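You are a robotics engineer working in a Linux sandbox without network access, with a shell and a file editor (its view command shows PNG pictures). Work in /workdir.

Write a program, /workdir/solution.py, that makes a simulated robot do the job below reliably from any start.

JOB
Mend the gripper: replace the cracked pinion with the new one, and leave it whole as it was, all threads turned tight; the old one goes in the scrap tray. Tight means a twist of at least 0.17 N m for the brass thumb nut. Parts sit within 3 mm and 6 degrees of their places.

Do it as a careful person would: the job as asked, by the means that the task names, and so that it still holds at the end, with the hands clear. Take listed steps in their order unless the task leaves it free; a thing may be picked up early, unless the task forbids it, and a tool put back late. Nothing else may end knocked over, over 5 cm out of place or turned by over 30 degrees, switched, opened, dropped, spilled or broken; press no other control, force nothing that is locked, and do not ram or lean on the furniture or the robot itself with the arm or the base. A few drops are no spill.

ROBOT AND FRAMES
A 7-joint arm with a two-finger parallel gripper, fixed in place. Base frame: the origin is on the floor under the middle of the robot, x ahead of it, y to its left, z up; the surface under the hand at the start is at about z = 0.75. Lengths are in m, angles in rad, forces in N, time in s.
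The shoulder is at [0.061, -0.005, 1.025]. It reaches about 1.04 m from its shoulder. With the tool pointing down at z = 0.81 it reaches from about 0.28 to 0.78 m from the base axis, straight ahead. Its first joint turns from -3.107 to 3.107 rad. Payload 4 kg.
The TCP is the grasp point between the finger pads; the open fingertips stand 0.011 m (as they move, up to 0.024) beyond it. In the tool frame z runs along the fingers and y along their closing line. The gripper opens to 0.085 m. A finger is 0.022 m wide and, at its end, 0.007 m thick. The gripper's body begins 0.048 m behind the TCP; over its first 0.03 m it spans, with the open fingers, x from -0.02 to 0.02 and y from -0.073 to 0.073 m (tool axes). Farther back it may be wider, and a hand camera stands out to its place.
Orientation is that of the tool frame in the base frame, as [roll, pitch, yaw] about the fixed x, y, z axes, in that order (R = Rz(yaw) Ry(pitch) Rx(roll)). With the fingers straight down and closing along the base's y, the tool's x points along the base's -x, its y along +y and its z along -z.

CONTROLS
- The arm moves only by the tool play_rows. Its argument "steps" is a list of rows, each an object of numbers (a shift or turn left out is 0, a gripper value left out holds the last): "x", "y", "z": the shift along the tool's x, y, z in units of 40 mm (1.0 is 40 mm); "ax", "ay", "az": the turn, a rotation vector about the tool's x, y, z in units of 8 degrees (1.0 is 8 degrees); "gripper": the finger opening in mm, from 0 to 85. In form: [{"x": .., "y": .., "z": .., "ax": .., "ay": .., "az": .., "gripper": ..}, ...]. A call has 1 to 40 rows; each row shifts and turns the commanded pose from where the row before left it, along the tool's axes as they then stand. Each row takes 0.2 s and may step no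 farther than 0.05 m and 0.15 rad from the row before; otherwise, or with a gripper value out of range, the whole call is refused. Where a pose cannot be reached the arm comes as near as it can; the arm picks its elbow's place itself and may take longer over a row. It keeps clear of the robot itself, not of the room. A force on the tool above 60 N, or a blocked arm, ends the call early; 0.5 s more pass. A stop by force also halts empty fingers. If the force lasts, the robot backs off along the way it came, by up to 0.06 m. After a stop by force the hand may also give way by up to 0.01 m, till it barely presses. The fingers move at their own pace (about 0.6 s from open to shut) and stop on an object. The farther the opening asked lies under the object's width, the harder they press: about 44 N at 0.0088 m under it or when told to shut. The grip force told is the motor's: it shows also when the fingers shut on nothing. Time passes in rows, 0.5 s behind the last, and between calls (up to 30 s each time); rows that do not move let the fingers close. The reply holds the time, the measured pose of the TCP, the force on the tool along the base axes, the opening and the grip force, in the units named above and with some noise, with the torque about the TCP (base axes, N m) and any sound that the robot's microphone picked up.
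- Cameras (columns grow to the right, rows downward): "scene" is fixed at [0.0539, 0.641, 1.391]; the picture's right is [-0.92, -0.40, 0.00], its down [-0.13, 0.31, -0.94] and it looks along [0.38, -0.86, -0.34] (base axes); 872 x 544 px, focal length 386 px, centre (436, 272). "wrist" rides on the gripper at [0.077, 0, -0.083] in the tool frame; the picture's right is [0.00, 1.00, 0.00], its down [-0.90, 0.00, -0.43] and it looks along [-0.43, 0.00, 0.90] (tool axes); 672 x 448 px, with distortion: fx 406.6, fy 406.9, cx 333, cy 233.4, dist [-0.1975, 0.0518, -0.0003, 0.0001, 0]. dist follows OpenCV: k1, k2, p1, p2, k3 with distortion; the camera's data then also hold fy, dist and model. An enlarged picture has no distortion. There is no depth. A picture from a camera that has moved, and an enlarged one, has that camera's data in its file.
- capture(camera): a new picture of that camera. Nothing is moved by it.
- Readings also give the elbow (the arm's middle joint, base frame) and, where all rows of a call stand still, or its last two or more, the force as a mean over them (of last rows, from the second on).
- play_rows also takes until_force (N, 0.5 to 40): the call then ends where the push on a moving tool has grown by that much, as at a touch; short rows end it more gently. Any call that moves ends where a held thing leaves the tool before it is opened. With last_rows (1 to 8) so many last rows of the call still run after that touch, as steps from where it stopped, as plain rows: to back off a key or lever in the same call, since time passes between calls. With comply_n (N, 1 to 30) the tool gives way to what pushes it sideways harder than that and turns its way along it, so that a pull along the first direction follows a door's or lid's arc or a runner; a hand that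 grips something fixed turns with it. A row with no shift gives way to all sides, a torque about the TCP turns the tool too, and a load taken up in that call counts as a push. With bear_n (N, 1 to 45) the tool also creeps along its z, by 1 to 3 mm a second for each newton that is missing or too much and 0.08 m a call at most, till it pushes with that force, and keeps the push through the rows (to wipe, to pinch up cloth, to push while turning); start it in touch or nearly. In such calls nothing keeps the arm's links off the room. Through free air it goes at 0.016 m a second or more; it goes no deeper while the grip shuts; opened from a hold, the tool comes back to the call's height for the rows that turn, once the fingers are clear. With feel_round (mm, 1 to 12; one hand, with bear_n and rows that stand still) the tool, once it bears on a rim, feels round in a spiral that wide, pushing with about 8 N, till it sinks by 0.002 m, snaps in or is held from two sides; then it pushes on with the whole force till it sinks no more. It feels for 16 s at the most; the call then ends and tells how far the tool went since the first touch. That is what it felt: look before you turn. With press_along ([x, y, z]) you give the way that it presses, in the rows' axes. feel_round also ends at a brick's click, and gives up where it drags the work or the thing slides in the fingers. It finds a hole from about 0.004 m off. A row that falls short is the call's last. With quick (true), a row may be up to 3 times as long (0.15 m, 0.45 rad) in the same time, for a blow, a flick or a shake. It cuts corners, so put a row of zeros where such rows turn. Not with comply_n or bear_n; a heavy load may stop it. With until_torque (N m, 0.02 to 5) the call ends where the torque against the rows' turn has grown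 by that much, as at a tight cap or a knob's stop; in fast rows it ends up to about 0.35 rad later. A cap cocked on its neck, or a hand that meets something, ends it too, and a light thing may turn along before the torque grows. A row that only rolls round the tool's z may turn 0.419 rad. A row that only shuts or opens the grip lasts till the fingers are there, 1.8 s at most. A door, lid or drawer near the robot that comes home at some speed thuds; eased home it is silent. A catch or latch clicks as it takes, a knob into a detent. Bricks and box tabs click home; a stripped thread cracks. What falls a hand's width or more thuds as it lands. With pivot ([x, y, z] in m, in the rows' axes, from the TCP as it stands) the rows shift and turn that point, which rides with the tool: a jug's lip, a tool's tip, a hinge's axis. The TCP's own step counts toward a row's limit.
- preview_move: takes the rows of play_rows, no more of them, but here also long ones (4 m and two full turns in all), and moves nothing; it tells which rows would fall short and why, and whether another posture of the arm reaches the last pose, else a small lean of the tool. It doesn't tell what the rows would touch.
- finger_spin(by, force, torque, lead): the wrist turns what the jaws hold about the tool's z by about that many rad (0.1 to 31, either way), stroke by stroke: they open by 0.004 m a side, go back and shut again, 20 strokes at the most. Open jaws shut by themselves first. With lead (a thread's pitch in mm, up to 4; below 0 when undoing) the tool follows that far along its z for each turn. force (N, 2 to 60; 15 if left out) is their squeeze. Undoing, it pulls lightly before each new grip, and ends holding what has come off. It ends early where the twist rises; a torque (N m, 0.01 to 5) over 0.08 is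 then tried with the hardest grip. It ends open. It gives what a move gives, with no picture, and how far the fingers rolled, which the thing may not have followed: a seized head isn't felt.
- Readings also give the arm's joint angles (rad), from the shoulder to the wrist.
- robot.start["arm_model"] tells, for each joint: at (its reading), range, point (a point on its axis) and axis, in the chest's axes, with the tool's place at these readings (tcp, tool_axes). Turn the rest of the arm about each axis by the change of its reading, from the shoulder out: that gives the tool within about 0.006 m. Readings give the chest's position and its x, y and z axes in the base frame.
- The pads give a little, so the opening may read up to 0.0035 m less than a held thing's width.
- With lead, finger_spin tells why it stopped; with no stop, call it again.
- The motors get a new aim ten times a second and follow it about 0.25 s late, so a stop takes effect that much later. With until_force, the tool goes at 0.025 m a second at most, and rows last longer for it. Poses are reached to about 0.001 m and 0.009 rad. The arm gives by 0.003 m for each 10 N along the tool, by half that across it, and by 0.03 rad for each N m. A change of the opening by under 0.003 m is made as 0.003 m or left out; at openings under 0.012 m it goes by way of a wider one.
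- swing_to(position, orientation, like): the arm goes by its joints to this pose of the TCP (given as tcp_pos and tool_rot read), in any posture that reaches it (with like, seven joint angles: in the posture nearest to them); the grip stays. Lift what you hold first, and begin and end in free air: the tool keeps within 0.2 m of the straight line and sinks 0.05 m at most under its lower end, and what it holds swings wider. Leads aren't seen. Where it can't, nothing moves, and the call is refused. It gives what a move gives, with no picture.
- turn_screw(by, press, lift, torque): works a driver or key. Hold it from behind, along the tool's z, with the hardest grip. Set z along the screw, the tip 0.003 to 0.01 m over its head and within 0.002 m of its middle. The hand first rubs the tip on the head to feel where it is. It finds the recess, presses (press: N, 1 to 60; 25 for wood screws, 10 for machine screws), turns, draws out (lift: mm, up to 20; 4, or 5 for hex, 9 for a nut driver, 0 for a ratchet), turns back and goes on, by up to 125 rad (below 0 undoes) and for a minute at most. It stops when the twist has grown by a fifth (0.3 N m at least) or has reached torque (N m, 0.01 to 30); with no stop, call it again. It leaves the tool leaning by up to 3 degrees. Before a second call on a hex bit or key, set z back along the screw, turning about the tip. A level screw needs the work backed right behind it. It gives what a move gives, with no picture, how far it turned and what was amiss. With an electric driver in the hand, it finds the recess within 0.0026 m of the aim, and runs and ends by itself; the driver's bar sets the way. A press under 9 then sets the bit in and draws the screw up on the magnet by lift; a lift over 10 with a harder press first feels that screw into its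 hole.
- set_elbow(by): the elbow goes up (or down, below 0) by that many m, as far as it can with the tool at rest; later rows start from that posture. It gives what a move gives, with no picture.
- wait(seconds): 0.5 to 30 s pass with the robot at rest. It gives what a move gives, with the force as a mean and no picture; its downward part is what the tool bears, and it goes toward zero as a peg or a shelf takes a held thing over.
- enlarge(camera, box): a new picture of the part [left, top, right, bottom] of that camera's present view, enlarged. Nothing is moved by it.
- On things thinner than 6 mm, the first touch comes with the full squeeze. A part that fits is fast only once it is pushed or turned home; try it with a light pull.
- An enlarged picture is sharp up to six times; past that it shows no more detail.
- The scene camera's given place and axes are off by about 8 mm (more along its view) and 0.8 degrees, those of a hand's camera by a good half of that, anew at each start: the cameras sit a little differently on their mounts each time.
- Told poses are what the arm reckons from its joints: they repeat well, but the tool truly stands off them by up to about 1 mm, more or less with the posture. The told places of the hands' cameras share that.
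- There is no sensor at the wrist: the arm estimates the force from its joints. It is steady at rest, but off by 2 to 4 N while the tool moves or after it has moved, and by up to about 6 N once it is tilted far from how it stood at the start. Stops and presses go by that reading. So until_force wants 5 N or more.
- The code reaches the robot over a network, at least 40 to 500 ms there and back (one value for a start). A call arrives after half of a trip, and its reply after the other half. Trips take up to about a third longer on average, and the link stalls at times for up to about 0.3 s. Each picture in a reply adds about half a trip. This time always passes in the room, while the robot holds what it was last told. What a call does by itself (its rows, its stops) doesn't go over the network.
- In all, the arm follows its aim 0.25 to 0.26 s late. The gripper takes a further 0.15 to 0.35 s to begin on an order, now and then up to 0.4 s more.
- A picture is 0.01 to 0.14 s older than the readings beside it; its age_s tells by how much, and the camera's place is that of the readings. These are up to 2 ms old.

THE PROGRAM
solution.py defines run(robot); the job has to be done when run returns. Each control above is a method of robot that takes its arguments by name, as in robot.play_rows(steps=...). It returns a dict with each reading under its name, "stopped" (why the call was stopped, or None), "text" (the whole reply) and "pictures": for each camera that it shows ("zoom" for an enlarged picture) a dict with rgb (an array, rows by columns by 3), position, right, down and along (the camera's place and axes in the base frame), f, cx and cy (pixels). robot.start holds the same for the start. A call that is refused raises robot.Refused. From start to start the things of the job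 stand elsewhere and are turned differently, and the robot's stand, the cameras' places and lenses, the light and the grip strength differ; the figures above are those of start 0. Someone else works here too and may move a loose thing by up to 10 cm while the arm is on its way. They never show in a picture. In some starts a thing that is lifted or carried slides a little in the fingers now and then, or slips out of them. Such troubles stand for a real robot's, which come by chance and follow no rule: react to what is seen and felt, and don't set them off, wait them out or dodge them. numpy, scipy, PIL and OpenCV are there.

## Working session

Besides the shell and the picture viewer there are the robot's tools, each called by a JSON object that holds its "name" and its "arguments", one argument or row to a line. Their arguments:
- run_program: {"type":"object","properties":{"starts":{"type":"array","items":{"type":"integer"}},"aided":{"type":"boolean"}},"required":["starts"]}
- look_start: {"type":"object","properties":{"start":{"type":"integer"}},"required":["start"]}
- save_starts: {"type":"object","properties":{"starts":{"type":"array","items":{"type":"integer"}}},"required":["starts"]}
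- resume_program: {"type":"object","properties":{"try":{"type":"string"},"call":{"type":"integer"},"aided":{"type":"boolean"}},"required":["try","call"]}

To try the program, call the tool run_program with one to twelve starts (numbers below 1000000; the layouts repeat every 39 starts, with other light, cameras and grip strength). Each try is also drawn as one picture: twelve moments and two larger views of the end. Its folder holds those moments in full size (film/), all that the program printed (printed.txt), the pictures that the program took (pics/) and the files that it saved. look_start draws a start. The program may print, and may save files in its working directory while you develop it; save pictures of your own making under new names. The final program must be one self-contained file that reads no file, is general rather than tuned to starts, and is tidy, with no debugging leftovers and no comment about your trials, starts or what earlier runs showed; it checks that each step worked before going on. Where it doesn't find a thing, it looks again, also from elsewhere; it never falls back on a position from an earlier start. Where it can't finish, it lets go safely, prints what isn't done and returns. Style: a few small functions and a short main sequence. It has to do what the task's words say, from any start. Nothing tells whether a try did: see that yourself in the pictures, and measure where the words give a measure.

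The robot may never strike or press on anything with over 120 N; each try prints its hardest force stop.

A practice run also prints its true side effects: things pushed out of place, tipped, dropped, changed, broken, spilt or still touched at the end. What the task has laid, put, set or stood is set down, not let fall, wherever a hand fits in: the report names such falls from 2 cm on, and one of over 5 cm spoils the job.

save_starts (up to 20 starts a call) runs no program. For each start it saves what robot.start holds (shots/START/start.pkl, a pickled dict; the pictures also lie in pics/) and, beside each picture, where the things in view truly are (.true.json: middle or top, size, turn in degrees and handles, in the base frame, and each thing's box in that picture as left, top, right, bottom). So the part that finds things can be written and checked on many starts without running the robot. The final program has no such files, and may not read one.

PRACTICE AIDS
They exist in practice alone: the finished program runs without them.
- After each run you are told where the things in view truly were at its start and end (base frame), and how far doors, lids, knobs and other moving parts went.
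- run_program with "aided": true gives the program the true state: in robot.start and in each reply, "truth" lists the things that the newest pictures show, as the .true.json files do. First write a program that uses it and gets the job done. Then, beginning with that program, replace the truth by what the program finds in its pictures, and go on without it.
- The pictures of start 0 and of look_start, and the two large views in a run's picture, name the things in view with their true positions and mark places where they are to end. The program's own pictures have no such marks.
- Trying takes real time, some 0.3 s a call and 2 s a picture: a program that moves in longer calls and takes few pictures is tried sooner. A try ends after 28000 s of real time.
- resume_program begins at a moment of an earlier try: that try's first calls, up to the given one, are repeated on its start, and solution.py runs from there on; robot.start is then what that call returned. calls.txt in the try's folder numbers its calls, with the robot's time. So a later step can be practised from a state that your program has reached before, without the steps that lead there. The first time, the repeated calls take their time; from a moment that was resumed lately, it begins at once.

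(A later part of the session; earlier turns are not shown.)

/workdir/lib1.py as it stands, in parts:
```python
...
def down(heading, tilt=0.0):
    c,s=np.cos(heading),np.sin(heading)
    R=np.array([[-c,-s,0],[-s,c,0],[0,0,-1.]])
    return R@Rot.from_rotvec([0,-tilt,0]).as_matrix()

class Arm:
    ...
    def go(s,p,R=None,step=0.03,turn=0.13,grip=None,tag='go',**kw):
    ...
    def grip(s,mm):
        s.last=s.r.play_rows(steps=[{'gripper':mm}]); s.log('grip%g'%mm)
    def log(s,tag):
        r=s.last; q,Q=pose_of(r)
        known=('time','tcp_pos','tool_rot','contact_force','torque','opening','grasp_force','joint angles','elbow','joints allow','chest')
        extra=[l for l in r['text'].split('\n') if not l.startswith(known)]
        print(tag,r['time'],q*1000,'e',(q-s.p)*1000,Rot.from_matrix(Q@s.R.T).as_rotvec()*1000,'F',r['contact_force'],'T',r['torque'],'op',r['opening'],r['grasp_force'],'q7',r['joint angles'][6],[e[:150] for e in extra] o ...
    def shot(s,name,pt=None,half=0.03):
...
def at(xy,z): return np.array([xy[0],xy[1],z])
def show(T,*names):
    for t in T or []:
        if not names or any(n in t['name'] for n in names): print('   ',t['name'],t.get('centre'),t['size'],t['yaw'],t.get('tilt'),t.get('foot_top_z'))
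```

```bash
cd /workdir; D=$(ls -d runs/* | tail -1); grep -v '^go' $D/printed.txt | sed 's/the force on the tool changed by.*//' | head -c 7000
```

```text
grip32 659.1 [ 541.8 -314.6  846. ] e [ 0.9  0.5 -0.3] [0. 0. 0.] F [-0.7, -0.1, 3.0] T [0.21, -0.28, 0.14] op 0.0316 0.0 q7 -1.463 ['mean force: [-0.36, 0.13, 2.58]']
grip0 665.4 [ 455.9 -131.1  775.8] e [-0.4  0.  -0.1] [ 3.96 -1.7   3.2 ] F [-0.4, 0.7, 0.6] T [0.08, -0.04, 0.06] op 0.0179 43.9 q7 -1.532 ['mean force: [-0.29, 0.7, 0.83]']
lower 673.5 [ 540.9 -314.8  857.2] e [ 0.  -0.1  7.2] [ 2.42 -3.24  5.19] F [-1.2, -1.3, 3.4] T [0.36, -0.02, 0.04] op 0.0179 43.8 q7 -1.449 ["stopped in row 12: 
grip32 675.0 [ 540.9 -314.9  857.2] e [ 0.  -0.1  0. ] [-0.  0. -2.] F [-0.3, -1.0, 2.8] T [0.32, -0.02, 0.03] op 0.0316 0.0 q7 -1.449 ['mean force: [-0.52, -1.04, 2.91]']
    jaw rack [0.529, -0.314, 0.823] [0.077, 0.036, 0.034] -135.0 0 [0.806, 0.839]
    jaw rack [0.554, -0.315, 0.823] [0.077, 0.036, 0.034] 45.0 0 [0.806, 0.839]
    new pinion [0.541, -0.315, 0.82] [0.034, 0.034, 0.022] 44.0 0 [0.809, 0.831]
    brass bush [0.541, -0.315, 0.837] [0.018, 0.018, 0.012] -135.0 0 [0.831, 0.843]
    cracked pinion [0.313, -0.483, 0.765] [0.034, 0.034, 0.022] -135.0 0 [0.754, 0.776]
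grip0 683.4 [627.3 -45.6 783.2] e [ 0.7  0.  -0.2] [0.29 0.29 2.19] F [-1.1, 0.0, 2.2] T [0.08, -0.26, 0.29] op 0.0328 43.3 q7 -1.911 ['mean force: [-0.41, -0.12, 2.0]']
lower 694.2 [ 541.1 -314.5  852.7] e [0.2 0.2 7.7] [-0.99  1.84 -4.81] F [1.5, -1.1, 2.3] T [0.42, 0.28, 0.16] op 0.0328 43.6 q7 -1.466 ["stopped in row 19: 
grip55 695.4 [ 541.1 -314.5  852.7] e [0. 0. 0.] [0. 0. 0.] F [1.5, -1.0, 2.4] T [0.39, 0.27, 0.15] op 0.0552 0.0 q7 -1.466 ['mean force: [1.48, -0.8, 2.55]']
    jaw rack [0.529, -0.314, 0.823] [0.077, 0.036, 0.034] -135.0 0 [0.806, 0.839]
    jaw rack [0.554, -0.315, 0.823] [0.077, 0.036, 0.034] 45.0 0 [0.806, 0.839]
    gripper cover [0.541, -0.315, 0.834] [0.192, 0.07, 0.03] -135.0 0 [0.819, 0.849]
    cracked pinion [0.313, -0.483, 0.765] [0.034, 0.034, 0.022] -135.0 0 [0.754, 0.776]
grip0 706.4 [ 370.5 -216.3  777.4] e [ 0.  -0.3  0. ] [0.41 1.83 7.19] F [-0.2, 0.1, 1.3] T [0.09, -0.05, 0.03] op 0.0244 44.3 q7 -1.22 ['mean force: [0.28, 0.05, 1.57]']
lower 714.0 [ 483.9 -371.4  857.5] e [-0.43 -0.13  7.5 ] [-1.12 -1.13  5.19] F [0.3, -0.2, 3.1] T [0.09, 0.1, 0.05] op 0.0244 43.7 q7 -1.3 ["stopped in row 9: 
    brass thumb nut [0.413, -0.173, 0.757] [0.024, 0.024, 0.015] 44.0 0 [0.75, 0.765]
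    brass thumb nut [0.484, -0.371, 0.838] [0.024, 0.024, 0.015] -138.0 0 [0.83, 0.845]
spin 778.3 [ 484.5 -371.3  856.5] e [ 0.6  0.1 -1. ] [   -8.81    -9.56 -1748.2 ] F [-0.5, 0.7, 1.6] T [-0.02, -0.03, 0.09] op 0.0361 0.1 q7 -2.855 ['mean force: [-0.54, 0.56, 1.49]', 'fingers rolled: 14.312', 'strokes: 6']
    brass thumb nut [0.413, -0.173, 0.757] [0.024, 0.024, 0.015] 44.0 0 [0.75, 0.765]
    brass thumb nut [0.484, -0.371, 0.836] [0.024, 0.024, 0.015] 121.0 0 [0.828, 0.843]
spin 839.7 [ 484.2 -370.8  855. ] e [-0.3  0.5 -1.5] [-1.8   6.06 -6.05] F [0.9, 0.1, 0.2] T [0.06, 0.17, -0.02] op 0.0361 0.0 q7 -2.864 ['mean force: [0.71, 0.03, 0.34]', 'fingers rolled: 12.566', 'strokes: 5']
    brass thumb nut [0.413, -0.173, 0.757] [0.024, 0.024, 0.015] 44.0 0 [0.75, 0.765]
    brass thumb nut [0.484, -0.371, 0.834] [0.024, 0.024, 0.015] 119.0 0 [0.826, 0.841]
spin 907.1 [ 484.2 -371.2  853.8] e [ 0.  -0.4 -1.2] [  19.94   31.51 2477.92] F [0.4, -0.6, 0.8] T [0.18, 0.01, 0.04] op 0.0367 0.0 q7 -0.709 ['mean force: [0.3, -0.62, 1.03]', 'fingers rolled: 10.978', 'strokes: 6', 'stopped: the twist at the wrist rose to the torque asked for']
    brass thumb nut [0.413, -0.173, 0.757] [0.024, 0.024, 0.015] 44.0 0 [0.75, 0.765]
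    brass thumb nut [0.484, -0.371, 0.832] [0.024, 0.024, 0.015] -168.0 0 [0.824, 0.839]
grip0 921.0 [ 413.8 -172.2  777.3] e [ 0.3  0.6 -0.1] [-0.29 -0.29 -1.81] F [0.6, 0.2, 2.4] T [0.16, 0.04, 0.11] op 0.0244 43.6 q7 -1.414 ['mean force: [0.31, 0.09, 2.4]']
lower 928.5 [ 598.1 -257.4  858. ] e [0.63 0.73 8.  ] [-0.99  0.42 -1.81] F [1.2, 0.3, 2.2] T [0.09, 0.24, 0.09] op 0.0244 43.9 q7 -1.623 ["stopped in row 9: 
    brass thumb nut [0.598, -0.258, 0.838] [0.024, 0.024, 0.015] 45.0 0 [0.83, 0.845]
    brass thumb nut [0.484, -0.371, 0.832] [0.024, 0.024, 0.015] -168.0 0 [0.824, 0.839]
spin 990.9 [ 598.1 -258.7  857.2] e [ 0.  -1.3 -0.8] [    4.7     -3.96 -1398.18] F [-0.3, 0.7, 1.1] T [0.3, -0.05, -0.03] op 0.0361 0.1 q7 -2.873 ['mean force: [-0.4, 0.68, 1.23]', 'fingers rolled: 13.963', 'strokes: 5']
    brass thumb nut [0.598, -0.258, 0.836] [0.024, 0.024, 0.015] -35.0 0 [0.828, 0.843]
    brass thumb nut [0.484, -0.371, 0.832] [0.024, 0.024, 0.015] -168.0 0 [0.824, 0.839]
spin 1052.0 [ 597.1 -257.8  856.6] e [-1.   0.9 -0.6] [-6.92  6.12 -3.02] F [-0.4, 0.5, 1.5] T [0.07, -0.08, 0.01] op 0.0361 0.1 q7 -2.883 ['mean force: [-0.39, 0.56, 1.63]', 'fingers rolled: 12.566', 'strokes: 5']
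    brass thumb nut [0.598, -0.258, 0.834] [0.024, 0.024, 0.015] -34.0 0 [0.826, 0.841]
    brass thumb nut [0.484, -0.371, 0.832] [0.024, 0.024, 0.015] -168.0 0 [0.824, 0.839]
spin 1120.6 [ 597.  -259.   856.4] e [-0.1 -1.2 -0.2] [   6.17    8.71 1752.16] F [0.2, -0.9, 0.7] T [0.17, 0.08, 0.07] op 0.0367 0.0 q7 -1.326 ['mean force: [0.3, -0.71, 0.68]', 'fingers rolled: 11.449', 'strokes: 6', 'stopped: the twist at the wrist rose to the torque asked for']
    brass thumb nut [0.598, -0.258, 0.832] [0.024, 0.024, 0.015] 20.0 0 [0.824, 0.839]
    brass thumb nut [0.484, -0.371, 0.832] [0.024, 0.024, 0.015] -168.0 0 [0.824, 0.839]
grip0 1132.8 [ 427.6 -273.1  777.2] e [ 0.1 -0.7 -0.2] [-1.12 -1.13  2.19] F [0.2, 0.9, 1.6] T [0.09, 0.14, 0.12] op 0.026 44.2 q7 -1.288 ['mean force: [0.09, 0.99, 1.38]']
lower 1141.4 [ 514.4 -342.   854. ] e [ 0.02 -0.78  9.  ] [0.42 0.42 2.19] F [0.1, 0.4, 3.7] T [-0.02, 0.01, 0.06] op 0.026 43.4 q7 -1.405 ["stopped in row 13: 
    jaw rack [0.529, -0.314, 0.823] [0.077, 0.036, 0.034] -135.0 0 [0.806, 0.839]
    jaw rack [0.554, -0.315, 0.823] [0.077, 0.036, 0.034] 45.0 0 [0.806, 0.839]
    gripper finger [0.516, -0.341, 0.862] [0.028, 0.026, 0.07] -135.0 0 [0.827, 0.897]
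    gripper finger [0.52, -0.18, 0.785] [0.028, 0.026, 0.07] 45.0 0 [0.75, 0.82]
    cracked pinion [0.313, -0.483, 0.765] [0.034, 0.034, 0.022] -135.0 0 [0.754, 0.776]
lower 1144.9 [ 514.4 -341.9  852.9] e [ 0.02 -0.68 12.9 ] [-2.96 -2.96 -2.  ] F [-5.8, 2.3, 23.7] T [0.31, 0.18, -0.01] op 0.026 43.5 q7 -1.403 ['heard: snap']
    jaw rack [0.529, -0.314, 0.823] [0.077, 0.036, 0.034] -135.0 0 [0.806, 0.839]
    jaw rack [0.554, -0.315, 0.823] [0.077, 0.036, 0.034] 45.0 0 [0.806, 0.839]
    gripper finger [0.515, -0.341, 0.861] [0.028, 0.026, 0.07] -135.0 0 [0.826, 0.896]
    gripper finger [0.52, -0.18, 0.785] [0.028, 0.026, 0.07] 45.0 0 [0.75, 0.82]
    cracked pinion [0.313, -0.483, 0.765] [0.034, 0.034, 0.022] -135.0 0 [0.754, 0.776]
tug 1146.9 [ 514.4 -341.9  852.9] e [ 0.02 -0.68 10.9 ] [-1.54 -1.55 -2.  ] F [-4.2, 1.5, 19.3] T [0.24, 0.15, -0.03] op 0.026 43.3 q7 -1.405 
back 1147.7 [ 514.4 -341.9  852.9] e [ 0.02 -0.68 12.9 ] [-1.54 -1.55 -2.  ] F [-5.0, 2.2, 22.7] T [0.29, 0.22
```

View /workdir/pics/a.png

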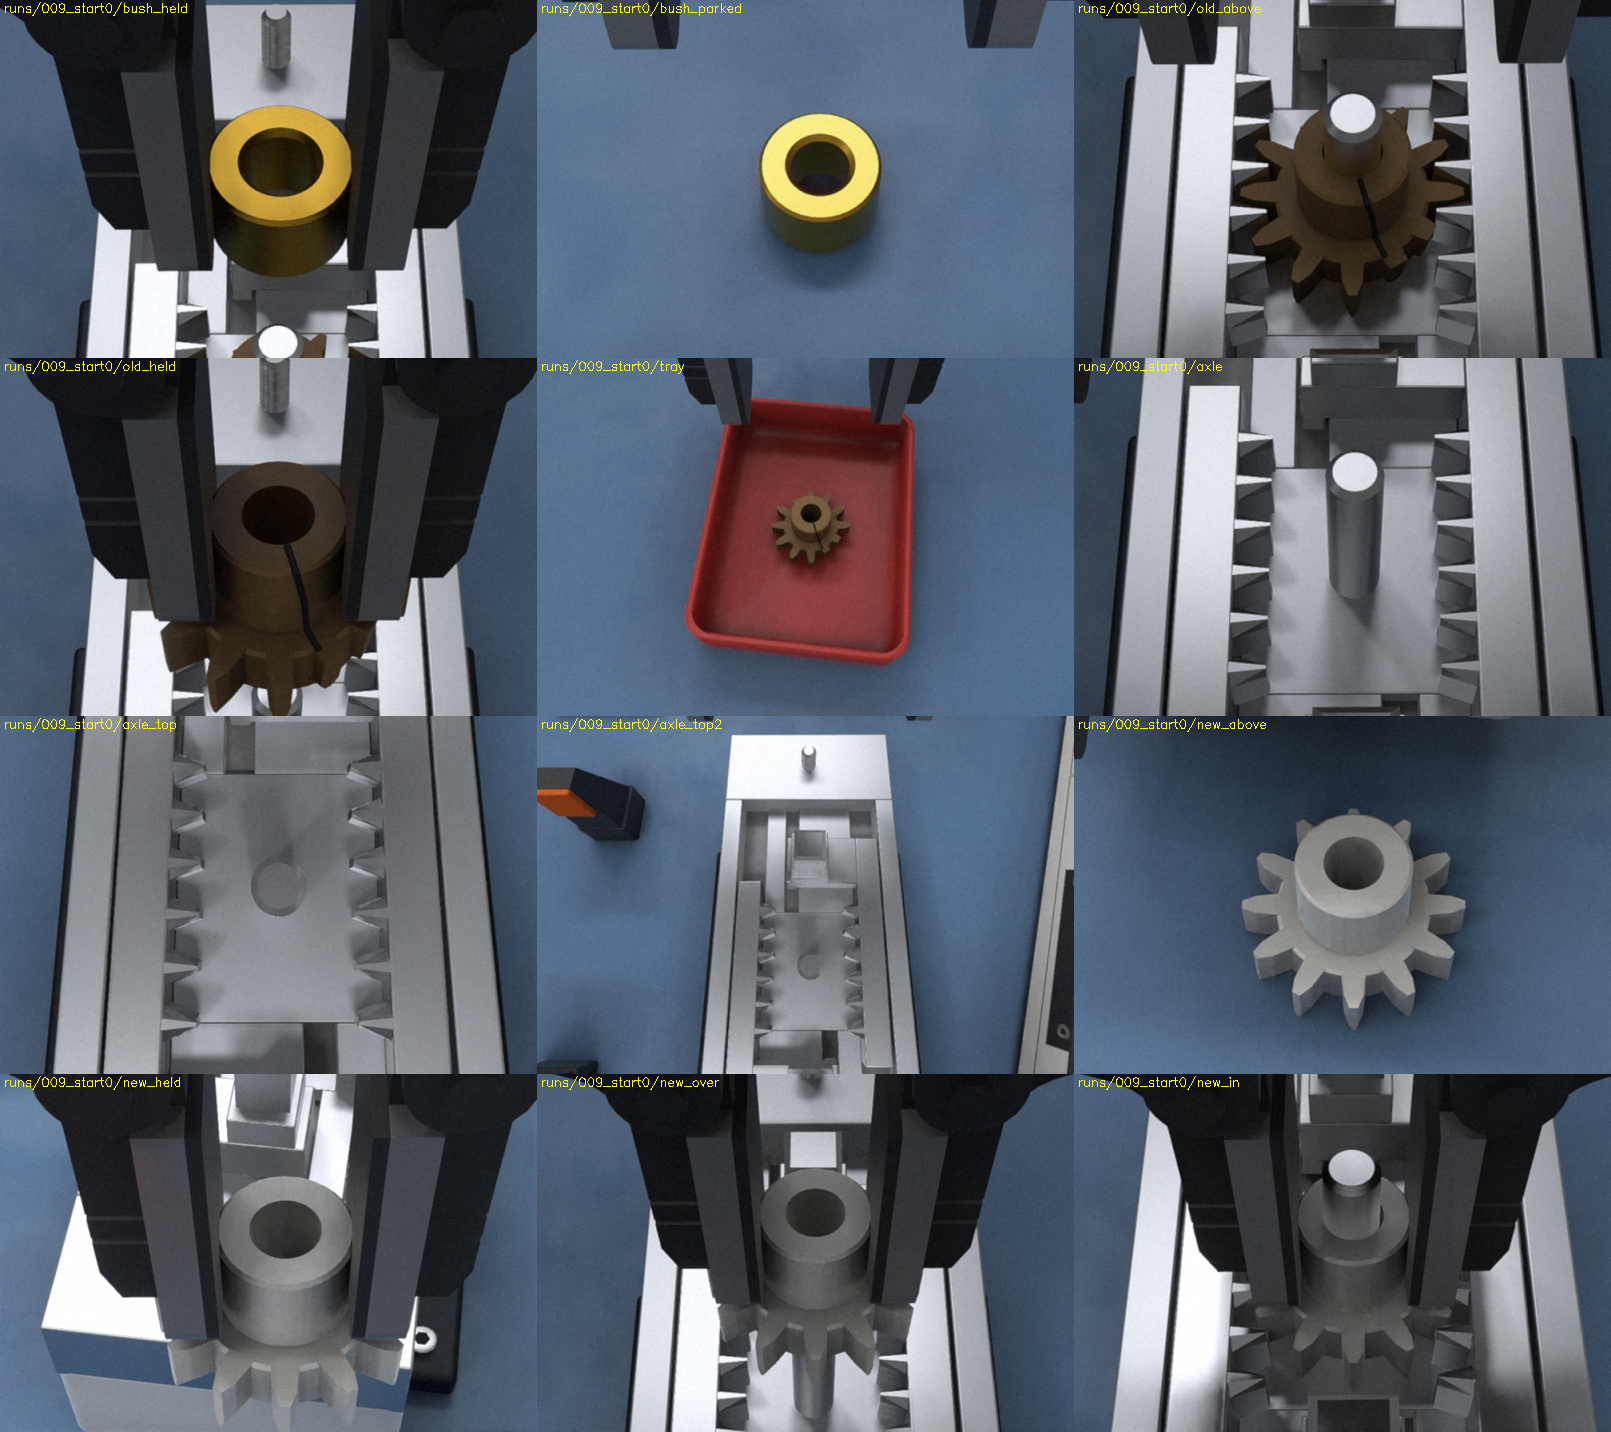

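```bash
cd /workdir; cat > geo.py <<'E'
import numpy as np, cv2, pickle
from scipy.spatial.transform import Rotation as Rot
from scipy.optimize import least_squares
np.set_printoptions(precision=2,suppress=True,linewidth=200)
NOMR=np.array([[0,1,0],[-0.903,0,-0.4297],[-0.4297,0,0.903]]).T; NOMR/=np.linalg.norm(NOMR,axis=0)
class View:
    def __init__(s,w,mount=np.zeros(6),tcp=False,fs=1):
        s.rgb=w['rgb']; A=np.column_stack([w['right'],w['down'],w['along']]); c=np.array(w['position'])
        if tcp: A=w['R']@NOMR; c=w['tcp']+w['R']@[0.077,0,-0.083]
        s.c=c+A@mount[:3]; s.A=A@Rot.from_rotvec(mount[3:6]).as_matrix()
        s.f=np.array([w['f'],w.get('fy',w['f'])])*fs; s.m=np.array([w['cx'],w['cy']]); s.d=np.array(w.get('dist',np.zeros(5)))
    def project(s,P):
        q=(P-s.c)@s.A; xy=q[...,:2]/q[...,2:]; r=(xy**2).sum(-1,keepdims=True); x,y=xy[...,:1],xy[...,1:]
        k1,k2,p1,p2,_=s.d
        t=np.concatenate([2*p1*x*y+p2*(r+2*x*x),p1*(r+2*y*y)+2*p2*x*y],-1)
        return (xy*(1+k1*r+k2*r*r)+t)*s.f+s.m
    def onplane(s,px,z):
        K=np.array([[s.f[0],0,s.m[0]],[0,s.f[1],s.m[1]],[0,0,1]])
        xy=cv2.undistortPointsIter(np.array(px,float).reshape(-1,1,2),K,s.d,None,None,(3,30,1e-9))[:,0]
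        d=np.c_[xy,np.ones(len(xy))]@s.A.T
        return s.c+d*((z-s.c[2])/d[:,2:])
def hole(v,P,r=0.0033):
    # subpixel ellipse of a dark hole near 3-d point P
    g=cv2.GaussianBlur(v.rgb[...,0].astype(np.float32),(0,0),0.7)
    c=v.project(P); R=r*v.f[0]/np.linalg.norm(P-v.c)
    k=cv2.GaussianBlur(g,(0,0),R*1.3)-cv2.GaussianBlur(g,(0,0),R*0.5)
    w=int(R*2.2); x0,y0=int(c[0])-w,int(c[1])-w
    sub=k[y0:y0+2*w,x0:x0+2*w]; j=np.unravel_index(sub.argmax(),sub.shape); c=np.array([x0+j[1],y0+j[0]],float)
    for it in range(2):
        a=np.linspace(0,2*np.pi,48,endpoint=False); n=np.c_[np.cos(a),np.sin(a)]; t=np.arange(0.4*R,1.6*R,0.1)
        m=(c+n[:,None]*t[None,:,None]).astype(np.float32)
        s=cv2.remap(g,m[...,0],m[...,1],cv2.INTER_CUBIC)
        from scipy.ndimage import gaussian_filter1d
        d=gaussian_filter1d(s,6,order=1,axis=1,mode='nearest')
        pts=c+n*t[d.argmax(1)][:,None]
        e=cv2.fitEllipse(pts.astype(np.float32)); c=np.array(e[0])
    return c,e
E
cat > ba.py <<'E'
from geo import *
data=pickle.load(open('runs/006_start0/cal.pkl','rb'))
N=[np.array([0.4843,-0.3713,0.8392]),np.array([0.5975,-0.2581,0.8392])]
obs=[]
for k,(r,w) in enumerate(data):
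    w['tcp']=np.array(r['tcp_pos']); w['R']=Rot.from_euler('xyz',r['tool_rot']).as_matrix()
    v=View(w)
    for i in (0,1):
        if (k,i) in [(0,1),(1,1),(6,0),(8,1),(10,1),(10,0)]: continue
        try: c,e=hole(v,N[i])
        except Exception as ex: print(k,i,'x'); continue
        obs.append((w,i,c,k))
for tcp in (False,True):
  for free_f in (0,1):
    def res(x):
        return np.concatenate([View(w,x[:6],tcp,1+x[12]*free_f).project(x[6+3*i:9+3*i])-c for w,i,c,k in obs]+[[x[12]*0.01]])
    s=least_squares(res,np.r_[np.zeros(6),N[0],N[1],0],x_scale=1e-3,loss='soft_l1',f_scale=0.3)
    print(tcp,free_f,s.x*1000,'rms',np.sqrt((s.fun**2).mean()),'spacing',np.linalg.norm(s.x[6:9]-s.x[9:12]))
    print(np.linalg.norm(s.fun[:-1].reshape(-1,2),axis=1))
print([(k,i) for w,i,c,k in obs])
for s in range(39):
    d=pickle.load(open(f'shots/{s}/start.pkl','rb')); print(s,d['joint angles'],end='; ')
E
python3 ba.py
```

```text
False 0 [   1.28   -1.38   -6.76   -0.08    3.36    5.57  485.26 -371.07  839.4   598.27 -258.62  839.46    0.  ] rms 0.15988764880934636 spacing 0.15941737736156175
[0.38 0.2  0.25 0.16 0.13 0.09 0.09 0.06 0.39 0.21 0.11 0.24 0.21 0.33 0.26 0.19]
False 1 [   1.26   -0.98   -7.48    1.25    3.45    5.67  485.39 -370.91  839.73  598.11 -258.75  839.7     4.57] rms 0.15425320247786106 spacing 0.15901432783874833
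[0.39 0.19 0.25 0.2  0.14 0.09 0.06 0.03 0.34 0.21 0.07 0.2  0.24 0.37 0.22 0.15]
True 0 [   0.49   -0.97   -6.43    1.07    6.57    4.72  484.49 -371.01  839.58  597.28 -258.55  839.43    0.  ] rms 0.26607106147663906 spacing 0.15927639273629032
[0.47 0.48 0.1  0.2  0.26 0.24 0.26 0.23 0.12 0.61 0.6  0.21 0.66 0.47 0.27 0.29]
True 1 [   0.51   -0.46   -7.83    2.8     6.48    4.81  484.62 -370.84  839.87  597.12 -258.66  839.6     7.67] rms 0.257191158153388 spacing 0.15887271422040683
[0.58 0.38 0.2  0.23 0.28 0.22 0.34 0.21 0.02 0.52 0.46 0.16 0.69 0.5  0.18 0.26]
[(0, 0), (1, 0), (2, 0), (2, 1), (3, 0), (3, 1), (4, 0), (4, 1), (5, 0), (5, 1), (6, 1), (7, 0), (7, 1), (8, 0), (9, 0), (9, 1)]
0 [0.241, 0.23, 0.654, 1.477, -0.14, 1.484, -2.73]; 1 [-1.063, 0.283, 0.016, 1.447, -0.003, 1.41, -2.063]; 2 [-0.942, 0.239, 0.026, 1.597, -0.007, 1.306, -2.171]; 3 [-2.0, -0.48, -1.265, 1.574, -0.461, 1.707, -2.44]; 4 [-0.632, 0.442, -1.119, 1.599, 0.403, 1.358, 2.606]; 5 [2.272, -0.679, 1.405, 1.417, 0.689, 1.794, 2.409]; 6 [-0.799, 0.19, 0.044, 1.45, -0.009, 1.504, -2.297]; 7 [-0.422, 0.237, 0.4, 1.311, -0.093, 1.613, -2.334]; 8 [0.201, 0.199, 0.536, 1.37, -0.101, 1.599, -2.819]; 9 [2.192, -0.892, 1.321, 1.656, 0.864, 1.709, 2.297]; 10 [-0.965, 0.061, 0.049, 1.581, -0.003, 1.496, -2.131]; 11 [-0.447, 0.3, -0.997, 1.375, 0.251, 1.597, 2.62]; 12 [-0.452, 0.225, 0.408, 1.346, -0.089, 1.59, -2.292]; 13 [2.112, -0.756, 1.36, 1.504, 0.752, 1.763, 2.491]; 14 [-0.927, 0.056, 0.038, 1.525, -0.002, 1.56, -2.178]; 15 [2.173, -0.721, 1.408, 1.663, 0.712, 1.607, 2.354]; 16 [2.164, -0.485, 1.239, 1.588, 0.466, 1.709, 2.253]; 17 [-0.77, 0.634, -1.566, 1.442, 0.637, 1.67, 2.423]; 18 [-0.428, 0.244, 0.431, 1.395, -0.101, 1.525, -2.29]; 19 [-0.826, 0.272, 0.0, 1.529, 0.0, 1.34, -2.316]; 20 [-1.403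, 0.115, 0.0, 1.548, 0.0, 1.478, -1.738]; 21 [-1.384, 0.117, 0.012, 1.593, -0.002, 1.429, -1.747]; 22 [0.12, 0.44, 0.712, 1.388, -0.284, 1.419, -2.555]; 23 [-1.566, 0.138, 0.0, 1.527, 0.0, 1.477, -1.574]; 24 [-0.969, 0.272, 0.002, 1.529, 0.0, 1.34, -2.171]; 25 [-1.587, 0.14, 0.01, 1.484, -0.003, 1.517, -1.545]; 26 [0.253, 0.483, 0.728, 1.353, -0.318, 1.422, -2.679]; 27 [-1.292, 0.333, 0.007, 1.515, -0.002, 1.295, -1.841]; 28 [-0.316, 0.302, -0.833, 1.353, 0.222, 1.581, 2.651]; 29 [-1.258, 0.22, 0.026, 1.525, -0.005, 1.396, -1.855]; 30 [-0.194, 0.464, 0.536, 1.302, -0.232, 1.435, -2.428]; 31 [-1.016, 0.286, 0.021, 1.51, -0.007, 1.346, -2.105]; 32 [-0.658, 0.412, -1.098, 1.55, 0.37, 1.407, 2.674]; 33 [-1.525, 0.349, 0.002, 1.408, 0.0, 1.384, -1.614]; 34 [-0.841, 0.464, -1.496, 1.515, 0.463, 1.585, 2.503]; 35 [-1.677, 0.157, 0.051, 1.452, -0.009, 1.532, -1.414]; 36 [-0.913, 0.283, 0.016, 1.552, -0.005, 1.307, -2.215]; 37 [-0.497, 0.463, 0.4, 1.234, -0.175, 1.477, -2.264]; 38 [-0.384, 0.452, 0.367, 1.276, -0.157, 1.44, -2.402]; 
```

```bash
cd /workdir; cat > dims.py <<'E'
from geo import *
import sys
M=np.array([1.28,-1.38,-6.76,-0.08,3.36,5.57])/1000
def L(run,n): return pickle.load(open(f'runs/{run}_start0/{n}.pkl','rb'))
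U=np.array([1,1,0])/2**.5; V=np.array([-1,1,0])/2**.5
def rect(v,c,half,px=600,grid=0.005):
    t=np.linspace(-half,half,px); P=c+t[None,:,None]*U-t[:,None,None]*V
    m=v.project(P).astype(np.float32); im=cv2.remap(v.rgb[...,::-1],m[...,0],m[...,1],cv2.INTER_LINEAR)
    o=im.copy()
    for g in np.arange(-int(half/grid),int(half/grid)+1)*grid:
        i=int(round((g+half)/2/half*(px-1))); cv2.line(o,(i,0),(i,px),(0,255,0) if abs(g)>1e-9 else (0,0,255),1); cv2.line(o,(0,i),(px,i),(0,255,0) if abs(g)>1e-9 else (0,0,255),1)
    return cv2.addWeighted(im,.7,o,.3,0)
if __name__=='__main__':
    C=np.array([0.54177,-0.31485,0]); Z=np.array([0,0,1.])
    ims=[rect(View(L('007','n0_above'),M),C-0.08*U+0.8392*Z,0.015),
     rect(View(L('008','n1_above'),M),C+0.08*U+0.8392*Z,0.015),
     rect(View(L('008','open_z2'),M),C+0.843*Z,0.015),
     rect(View(L('008','open_z3'),M),C+0.843*Z,0.015),
     rect(View(L('008','open_z3'),M),C+0.819*Z,0.02),
     rect(View(L('009','old_above'),M),C+0.831*Z,0.015),
     rect(View(L('010','stud0'),M),C-0.08*U+0.833*Z,0.015),
     rect(View(L('010','post0'),M),C-0.0375*U+0.839*Z,0.015),
     rect(View(L('010','post1'),M),C+0.0375*U+0.839*Z,0.015)]
    cv2.imwrite('pics/a.png',np.vstack([np.hstack(ims[i:i+3]) for i in (0,3,6)]))
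E
python3 dims.py
```

```text
(no output)
```

View /workdir/pics/a.png

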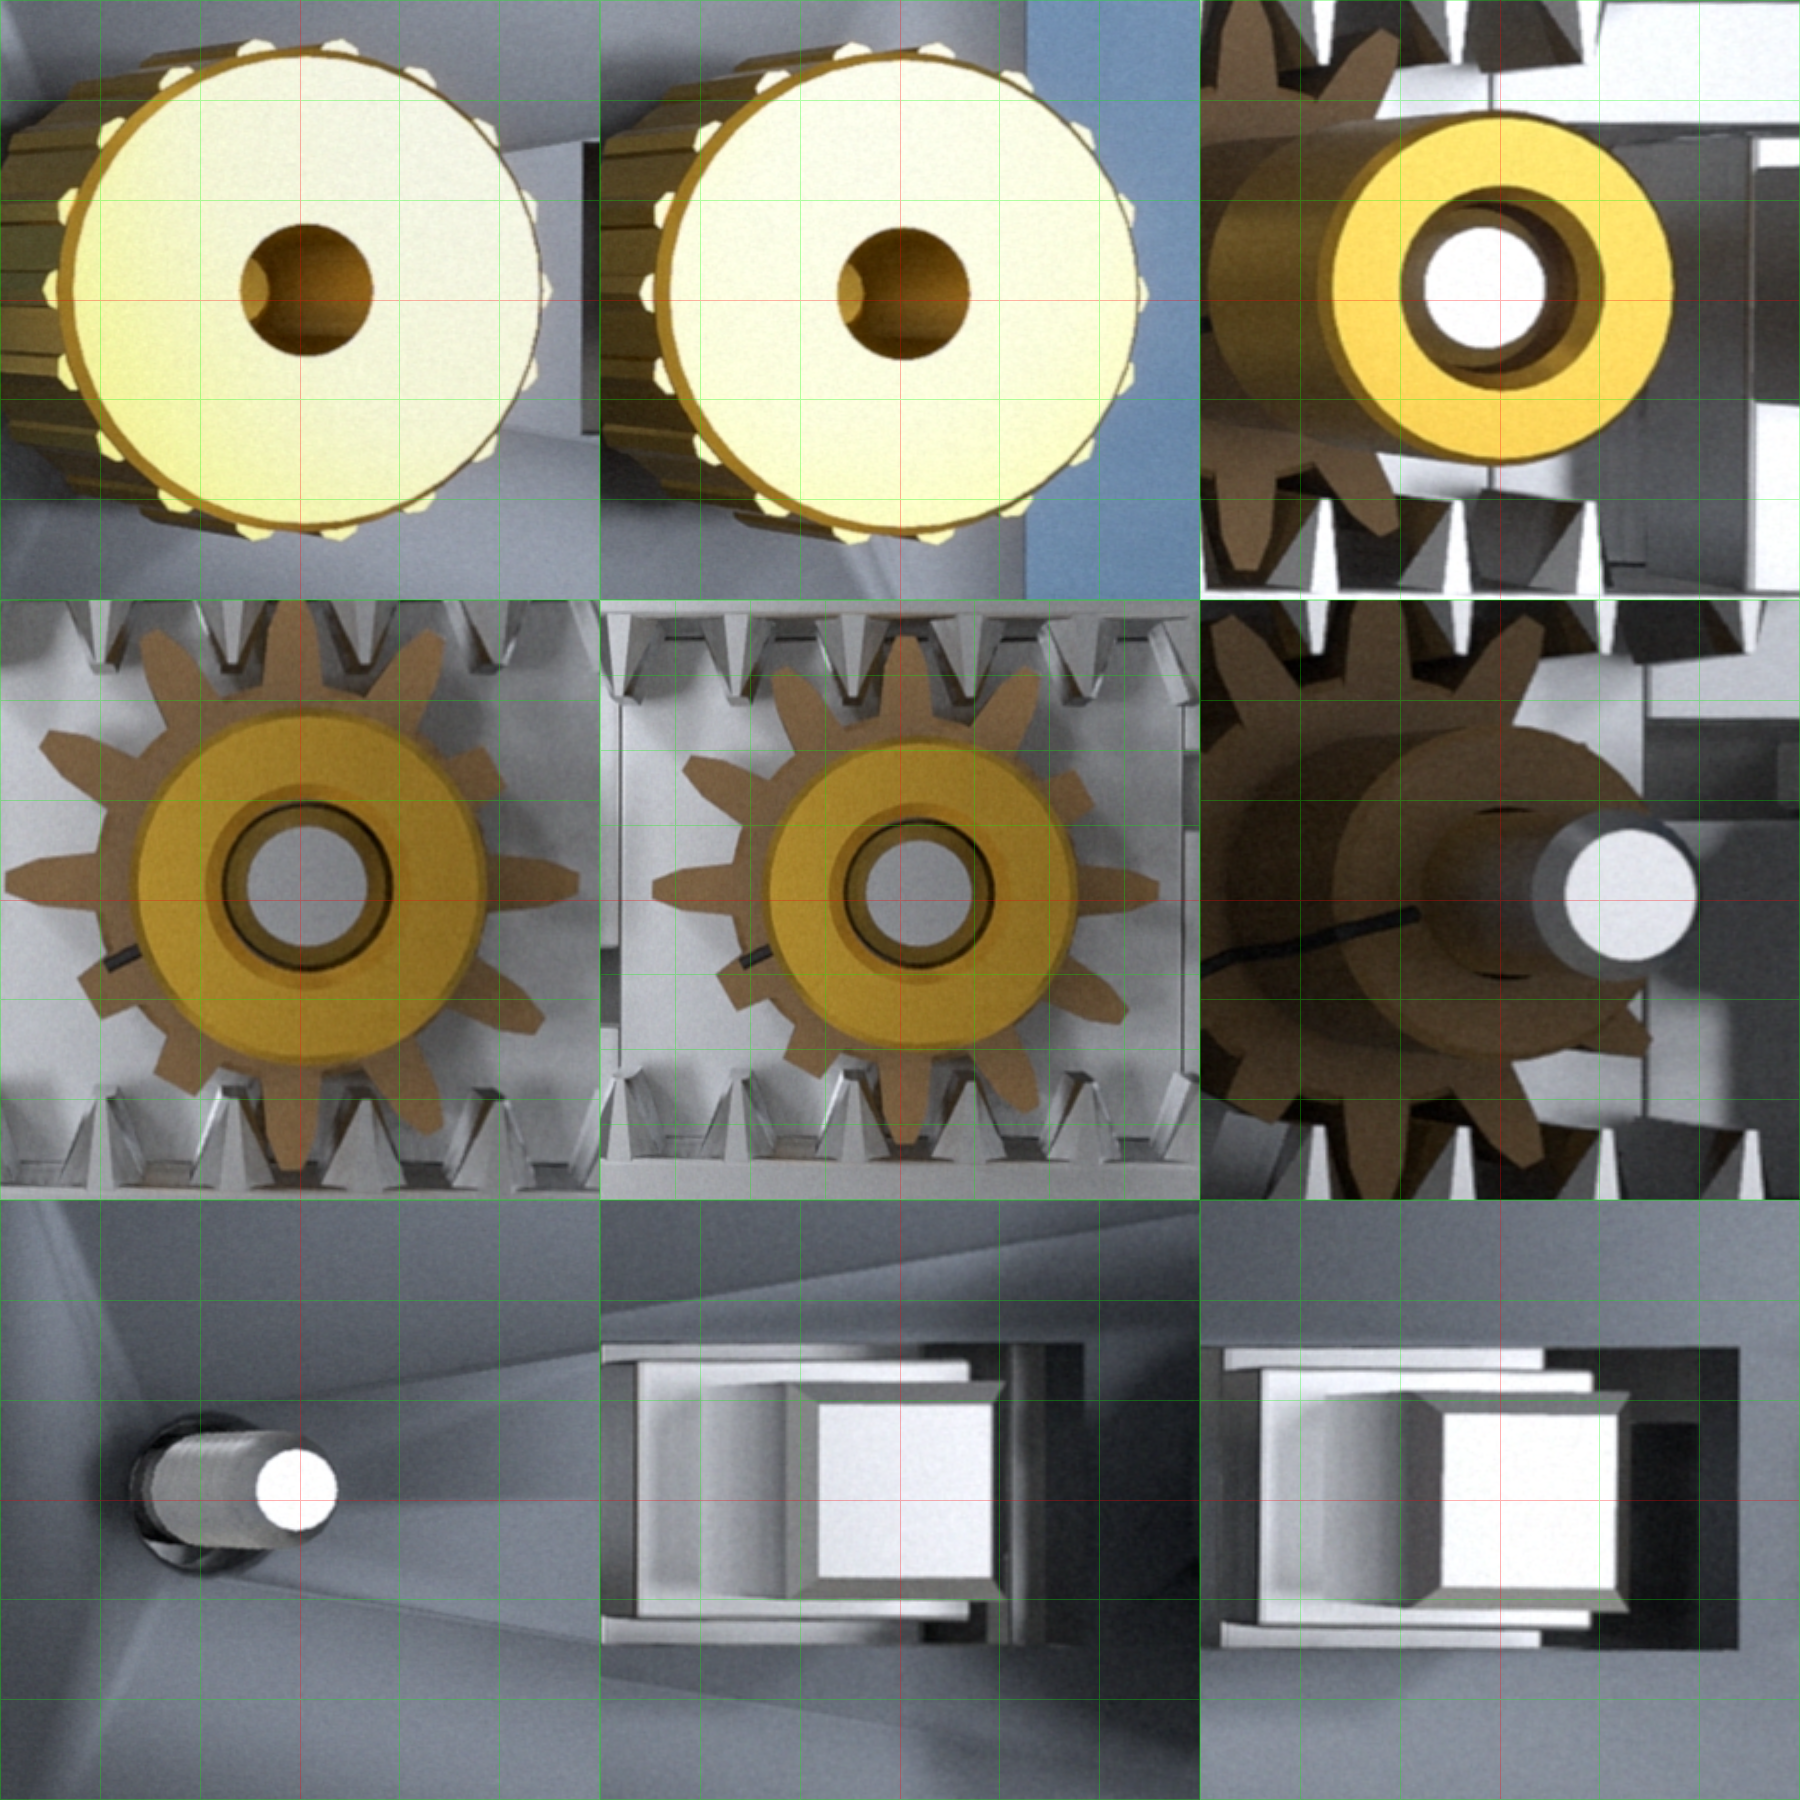

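```bash
cd /workdir; cat > dims2.py <<'E'
from dims import *
import dims
Z=np.array([0,0,1.]); U0=U.copy(); V0=V.copy()
def r2(v,c,half,a,b,**k):
    dims.U,dims.V=a,b; return rect(v,c,half,**k)
C=np.array([0.54177,-0.31485,0])+0.0003*U0+0.00045*V0
data=pickle.load(open('runs/006_start0/cal.pkl','rb'))
F=C+0.038*U0+0.826*Z
import json
def LP(p):
    w=json.load(open(p+'.json')); w['rgb']=cv2.imread(p+'.png')[...,::-1]; return w
side=View(LP('runs/004_start0/pics/013_zoom'),M)
ims=[r2(View(L('007','f1_above'),M),F-0.015*U0+0.035*Z,0.04,V0,Z),
 r2(View(L('007','f1_before'),M),F-0.015*U0+0.035*Z,0.04,V0,Z),
 r2(View(L('007','f1_above'),M),F+0.070*Z,0.02,U0,V0),
 r2(View(LP('runs/004_start0/pics/015_wrist'),M),F+0.010*V0+0.035*Z,0.04,U0,Z),
 r2(View(L('007','f1_before'),M),F-0.013*U0+0.015*Z,0.02,V0,Z),
 r2(View(L('007','f0_above'),M),F-0.076*U0+0.070*Z,0.02,U0,V0),
 r2(View(L('008','cover_above'),M),C-0.05*U0+0.824*Z,0.05,U0,V0),
 r2(View(L('008','cover_above'),M),C+0.849*Z,0.02,U0,V0),
 r2(View(L('008','cover_grip'),M),C-0.05*U0+0.824*Z,0.05,U0,V0)]
cv2.imwrite('pics/a.png',(np.vstack([np.hstack(ims[i:i+3]) for i in (0,3,6)])/255.)**0.7*255)
E
python3 dims2.py
```

```text
[ WARN:0@0.636] global loadsave.cpp:1063 imwrite_ Unsupported depth image for selected encoder is fallbacked to CV_8U.
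```

View /workdir/pics/a.png

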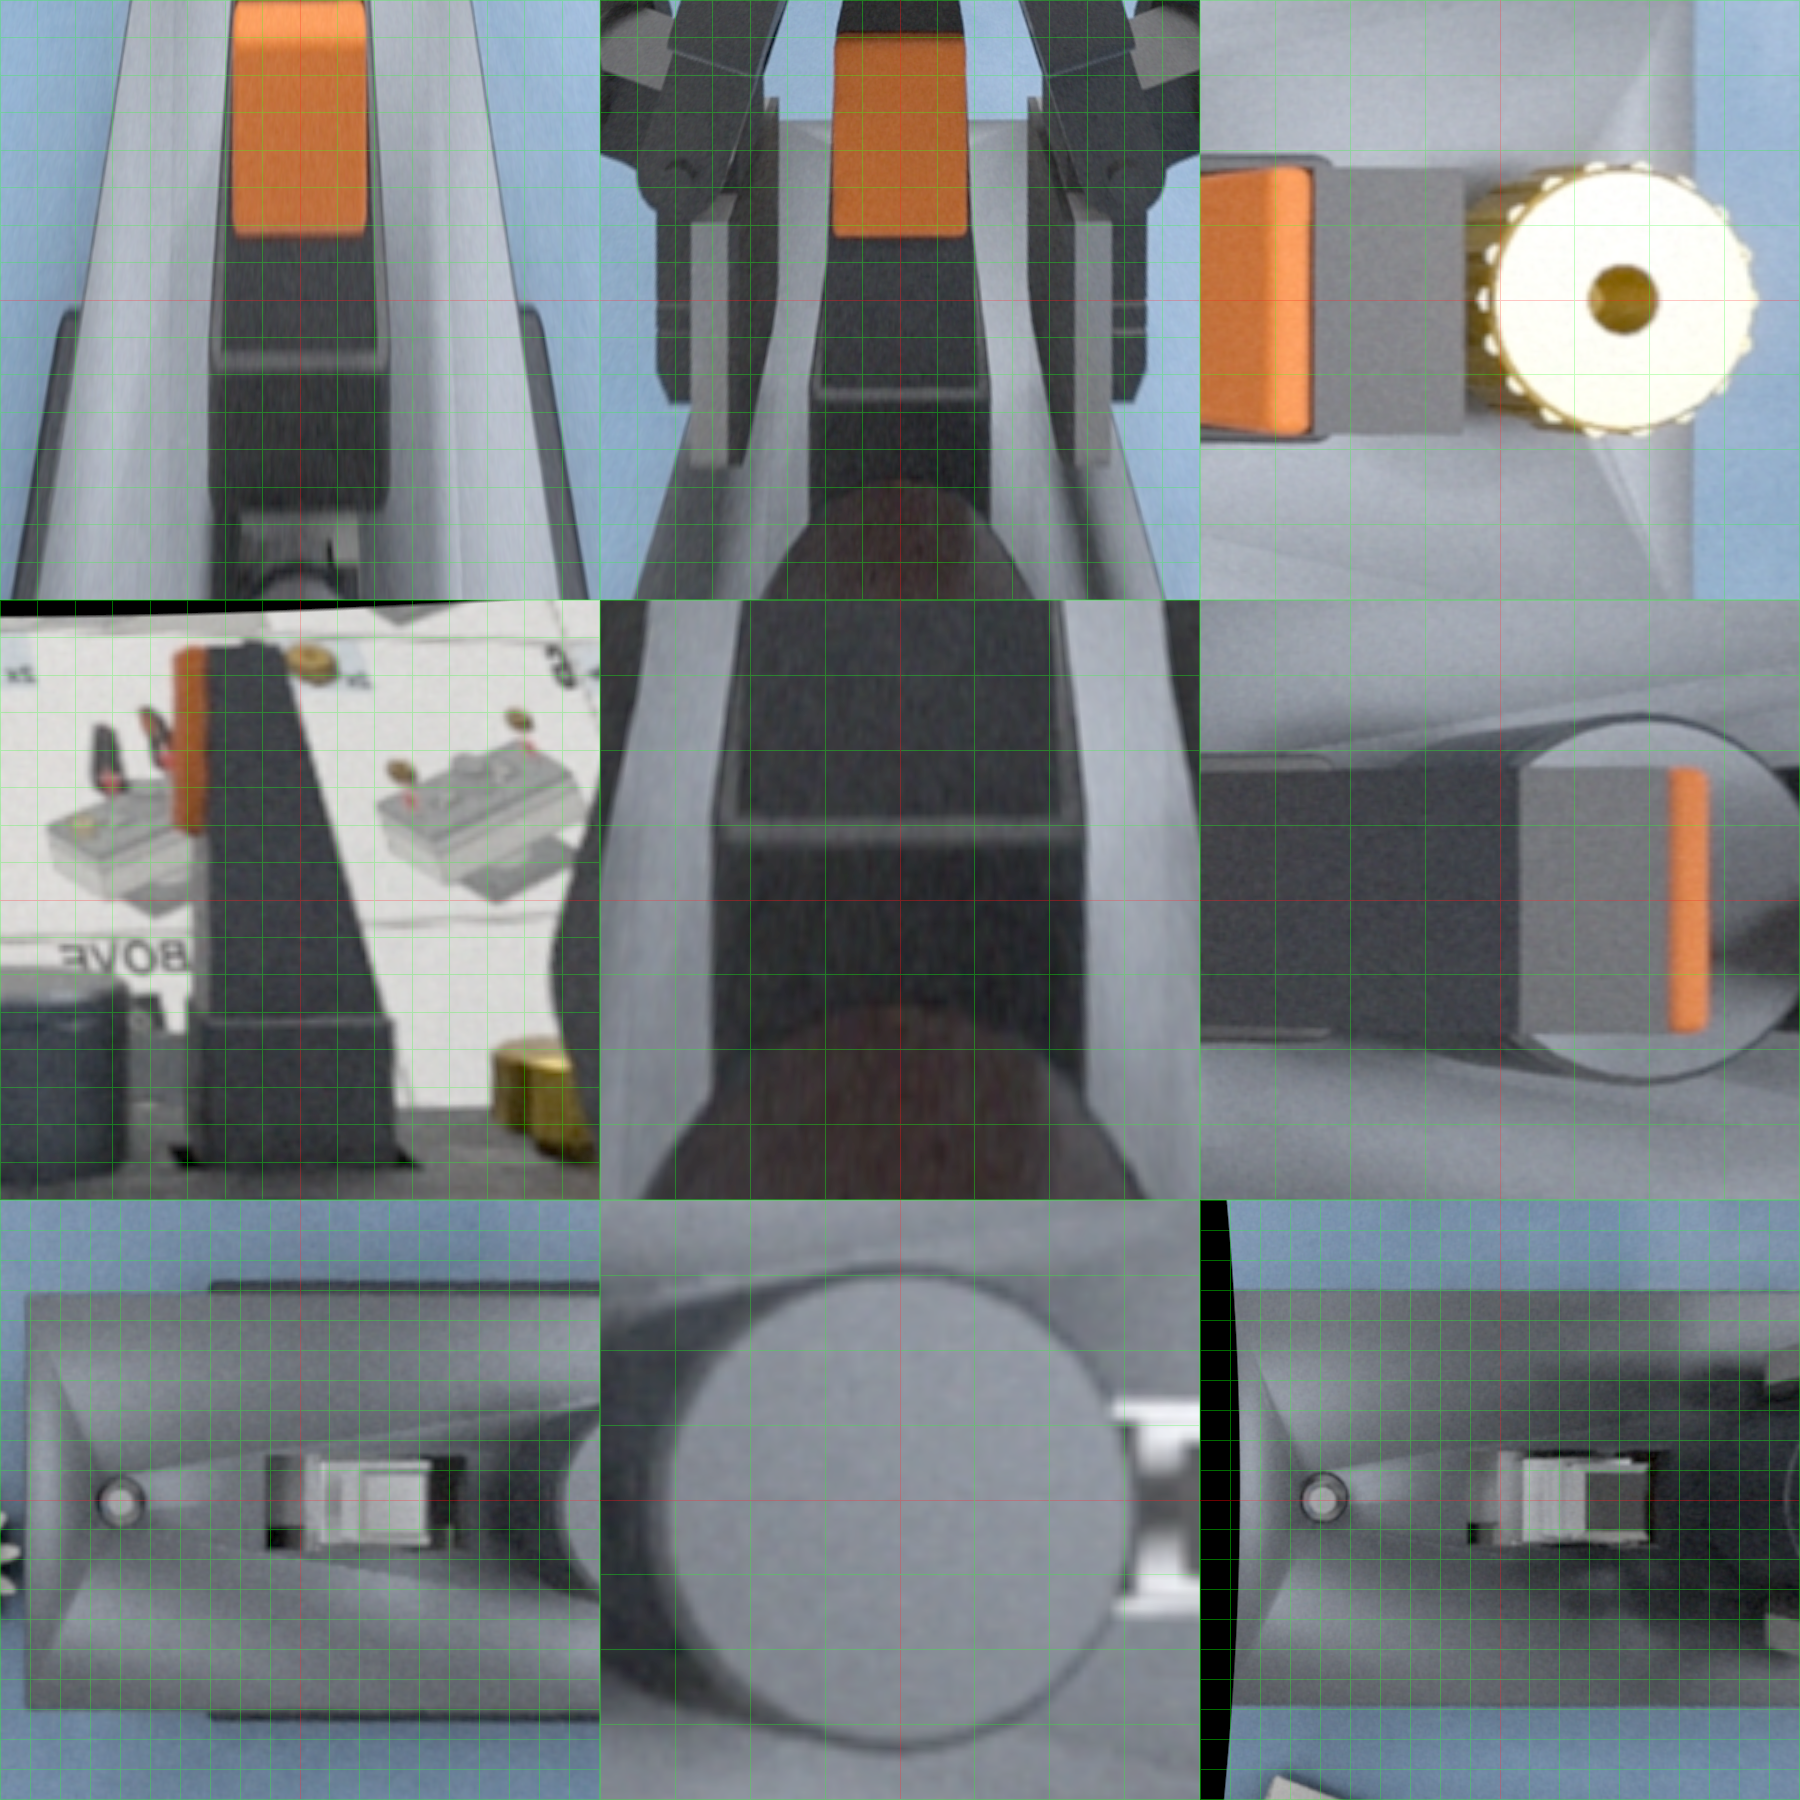

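```bash
cd /workdir; cat lib1.py > solution.py; cat >> solution.py <<'E'
def run(robot):
    a=Arm(robot)
    T={t['name']:t for t in robot.start['truth']}
    C=np.array(T['gripper cover']['centre'][:2]); y=np.radians(T['gripper cover']['yaw'])
    H=y+np.pi; U=np.array([np.cos(H),np.sin(H)]); V=np.array([-U[1],U[0]])
    MNT=np.array([0.0768,0,-0.083])
    az=np.arctan2(a.p[1],a.p[0]-0.06)
    R=down(az+np.pi,-0.445); p=at([0.06+0.55*np.cos(az),0.55*np.sin(az)],1.2)-R@MNT
    try:
        a.last=robot.swing_to(position=p.tolist(),orientation=Rot.from_matrix(R).as_euler('xyz').tolist(),like=[az,0.3,0,1.3,0,1.1,0])
        a.p,a.R=p,R; a.log('swing'); print(a.last['joint angles'])
    except robot.Refused as e:
        print('refused',e); return
    a.shot('find0')
    R=down(H+np.pi/2,-0.445)
    for i,(u,v) in enumerate([(0.2,0.2),(0.2,0),(0,0.0),(-0.2,0),(-0.2,0.2)]):
        a.go(at(C+u*U+v*V,1.19)-R@MNT,R); a.shot(f'sur{i}')
    i=0
    for s,hs in ((-1,(0,0,90,180)),(1,(180,180,90,0))):
      for h,(dx,z) in zip(hs,((-0.0,0.93),(0.05,0.93),(0,0.93),(0.05,0.93))):
        h=H+np.radians(h); xy=C+s*0.08*U
        a.go(at(xy+dx*np.array([np.cos(h),np.sin(h)]),z),down(h)); a.shot(f'cal{i}',at(xy,0.839),0.022); i+=1
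    xy=C-0.08*U
    a.go(at(xy,0.93),down(H),grip=40)
    if abs(robot.start['tcp_pos'][0]-0.4476)<0.001:
        a.go(at(xy,0.8514)); a.grip(0)
        for k in range(24):
            a.last=robot.play_rows(steps=[{'az':0.15}]+[{'x':0}]*8); a.log('tw')
        a.grip(40); a.go(at(xy,0.93)); show(a.shot('x'),'nut')
E
```

```text
(no output)
```

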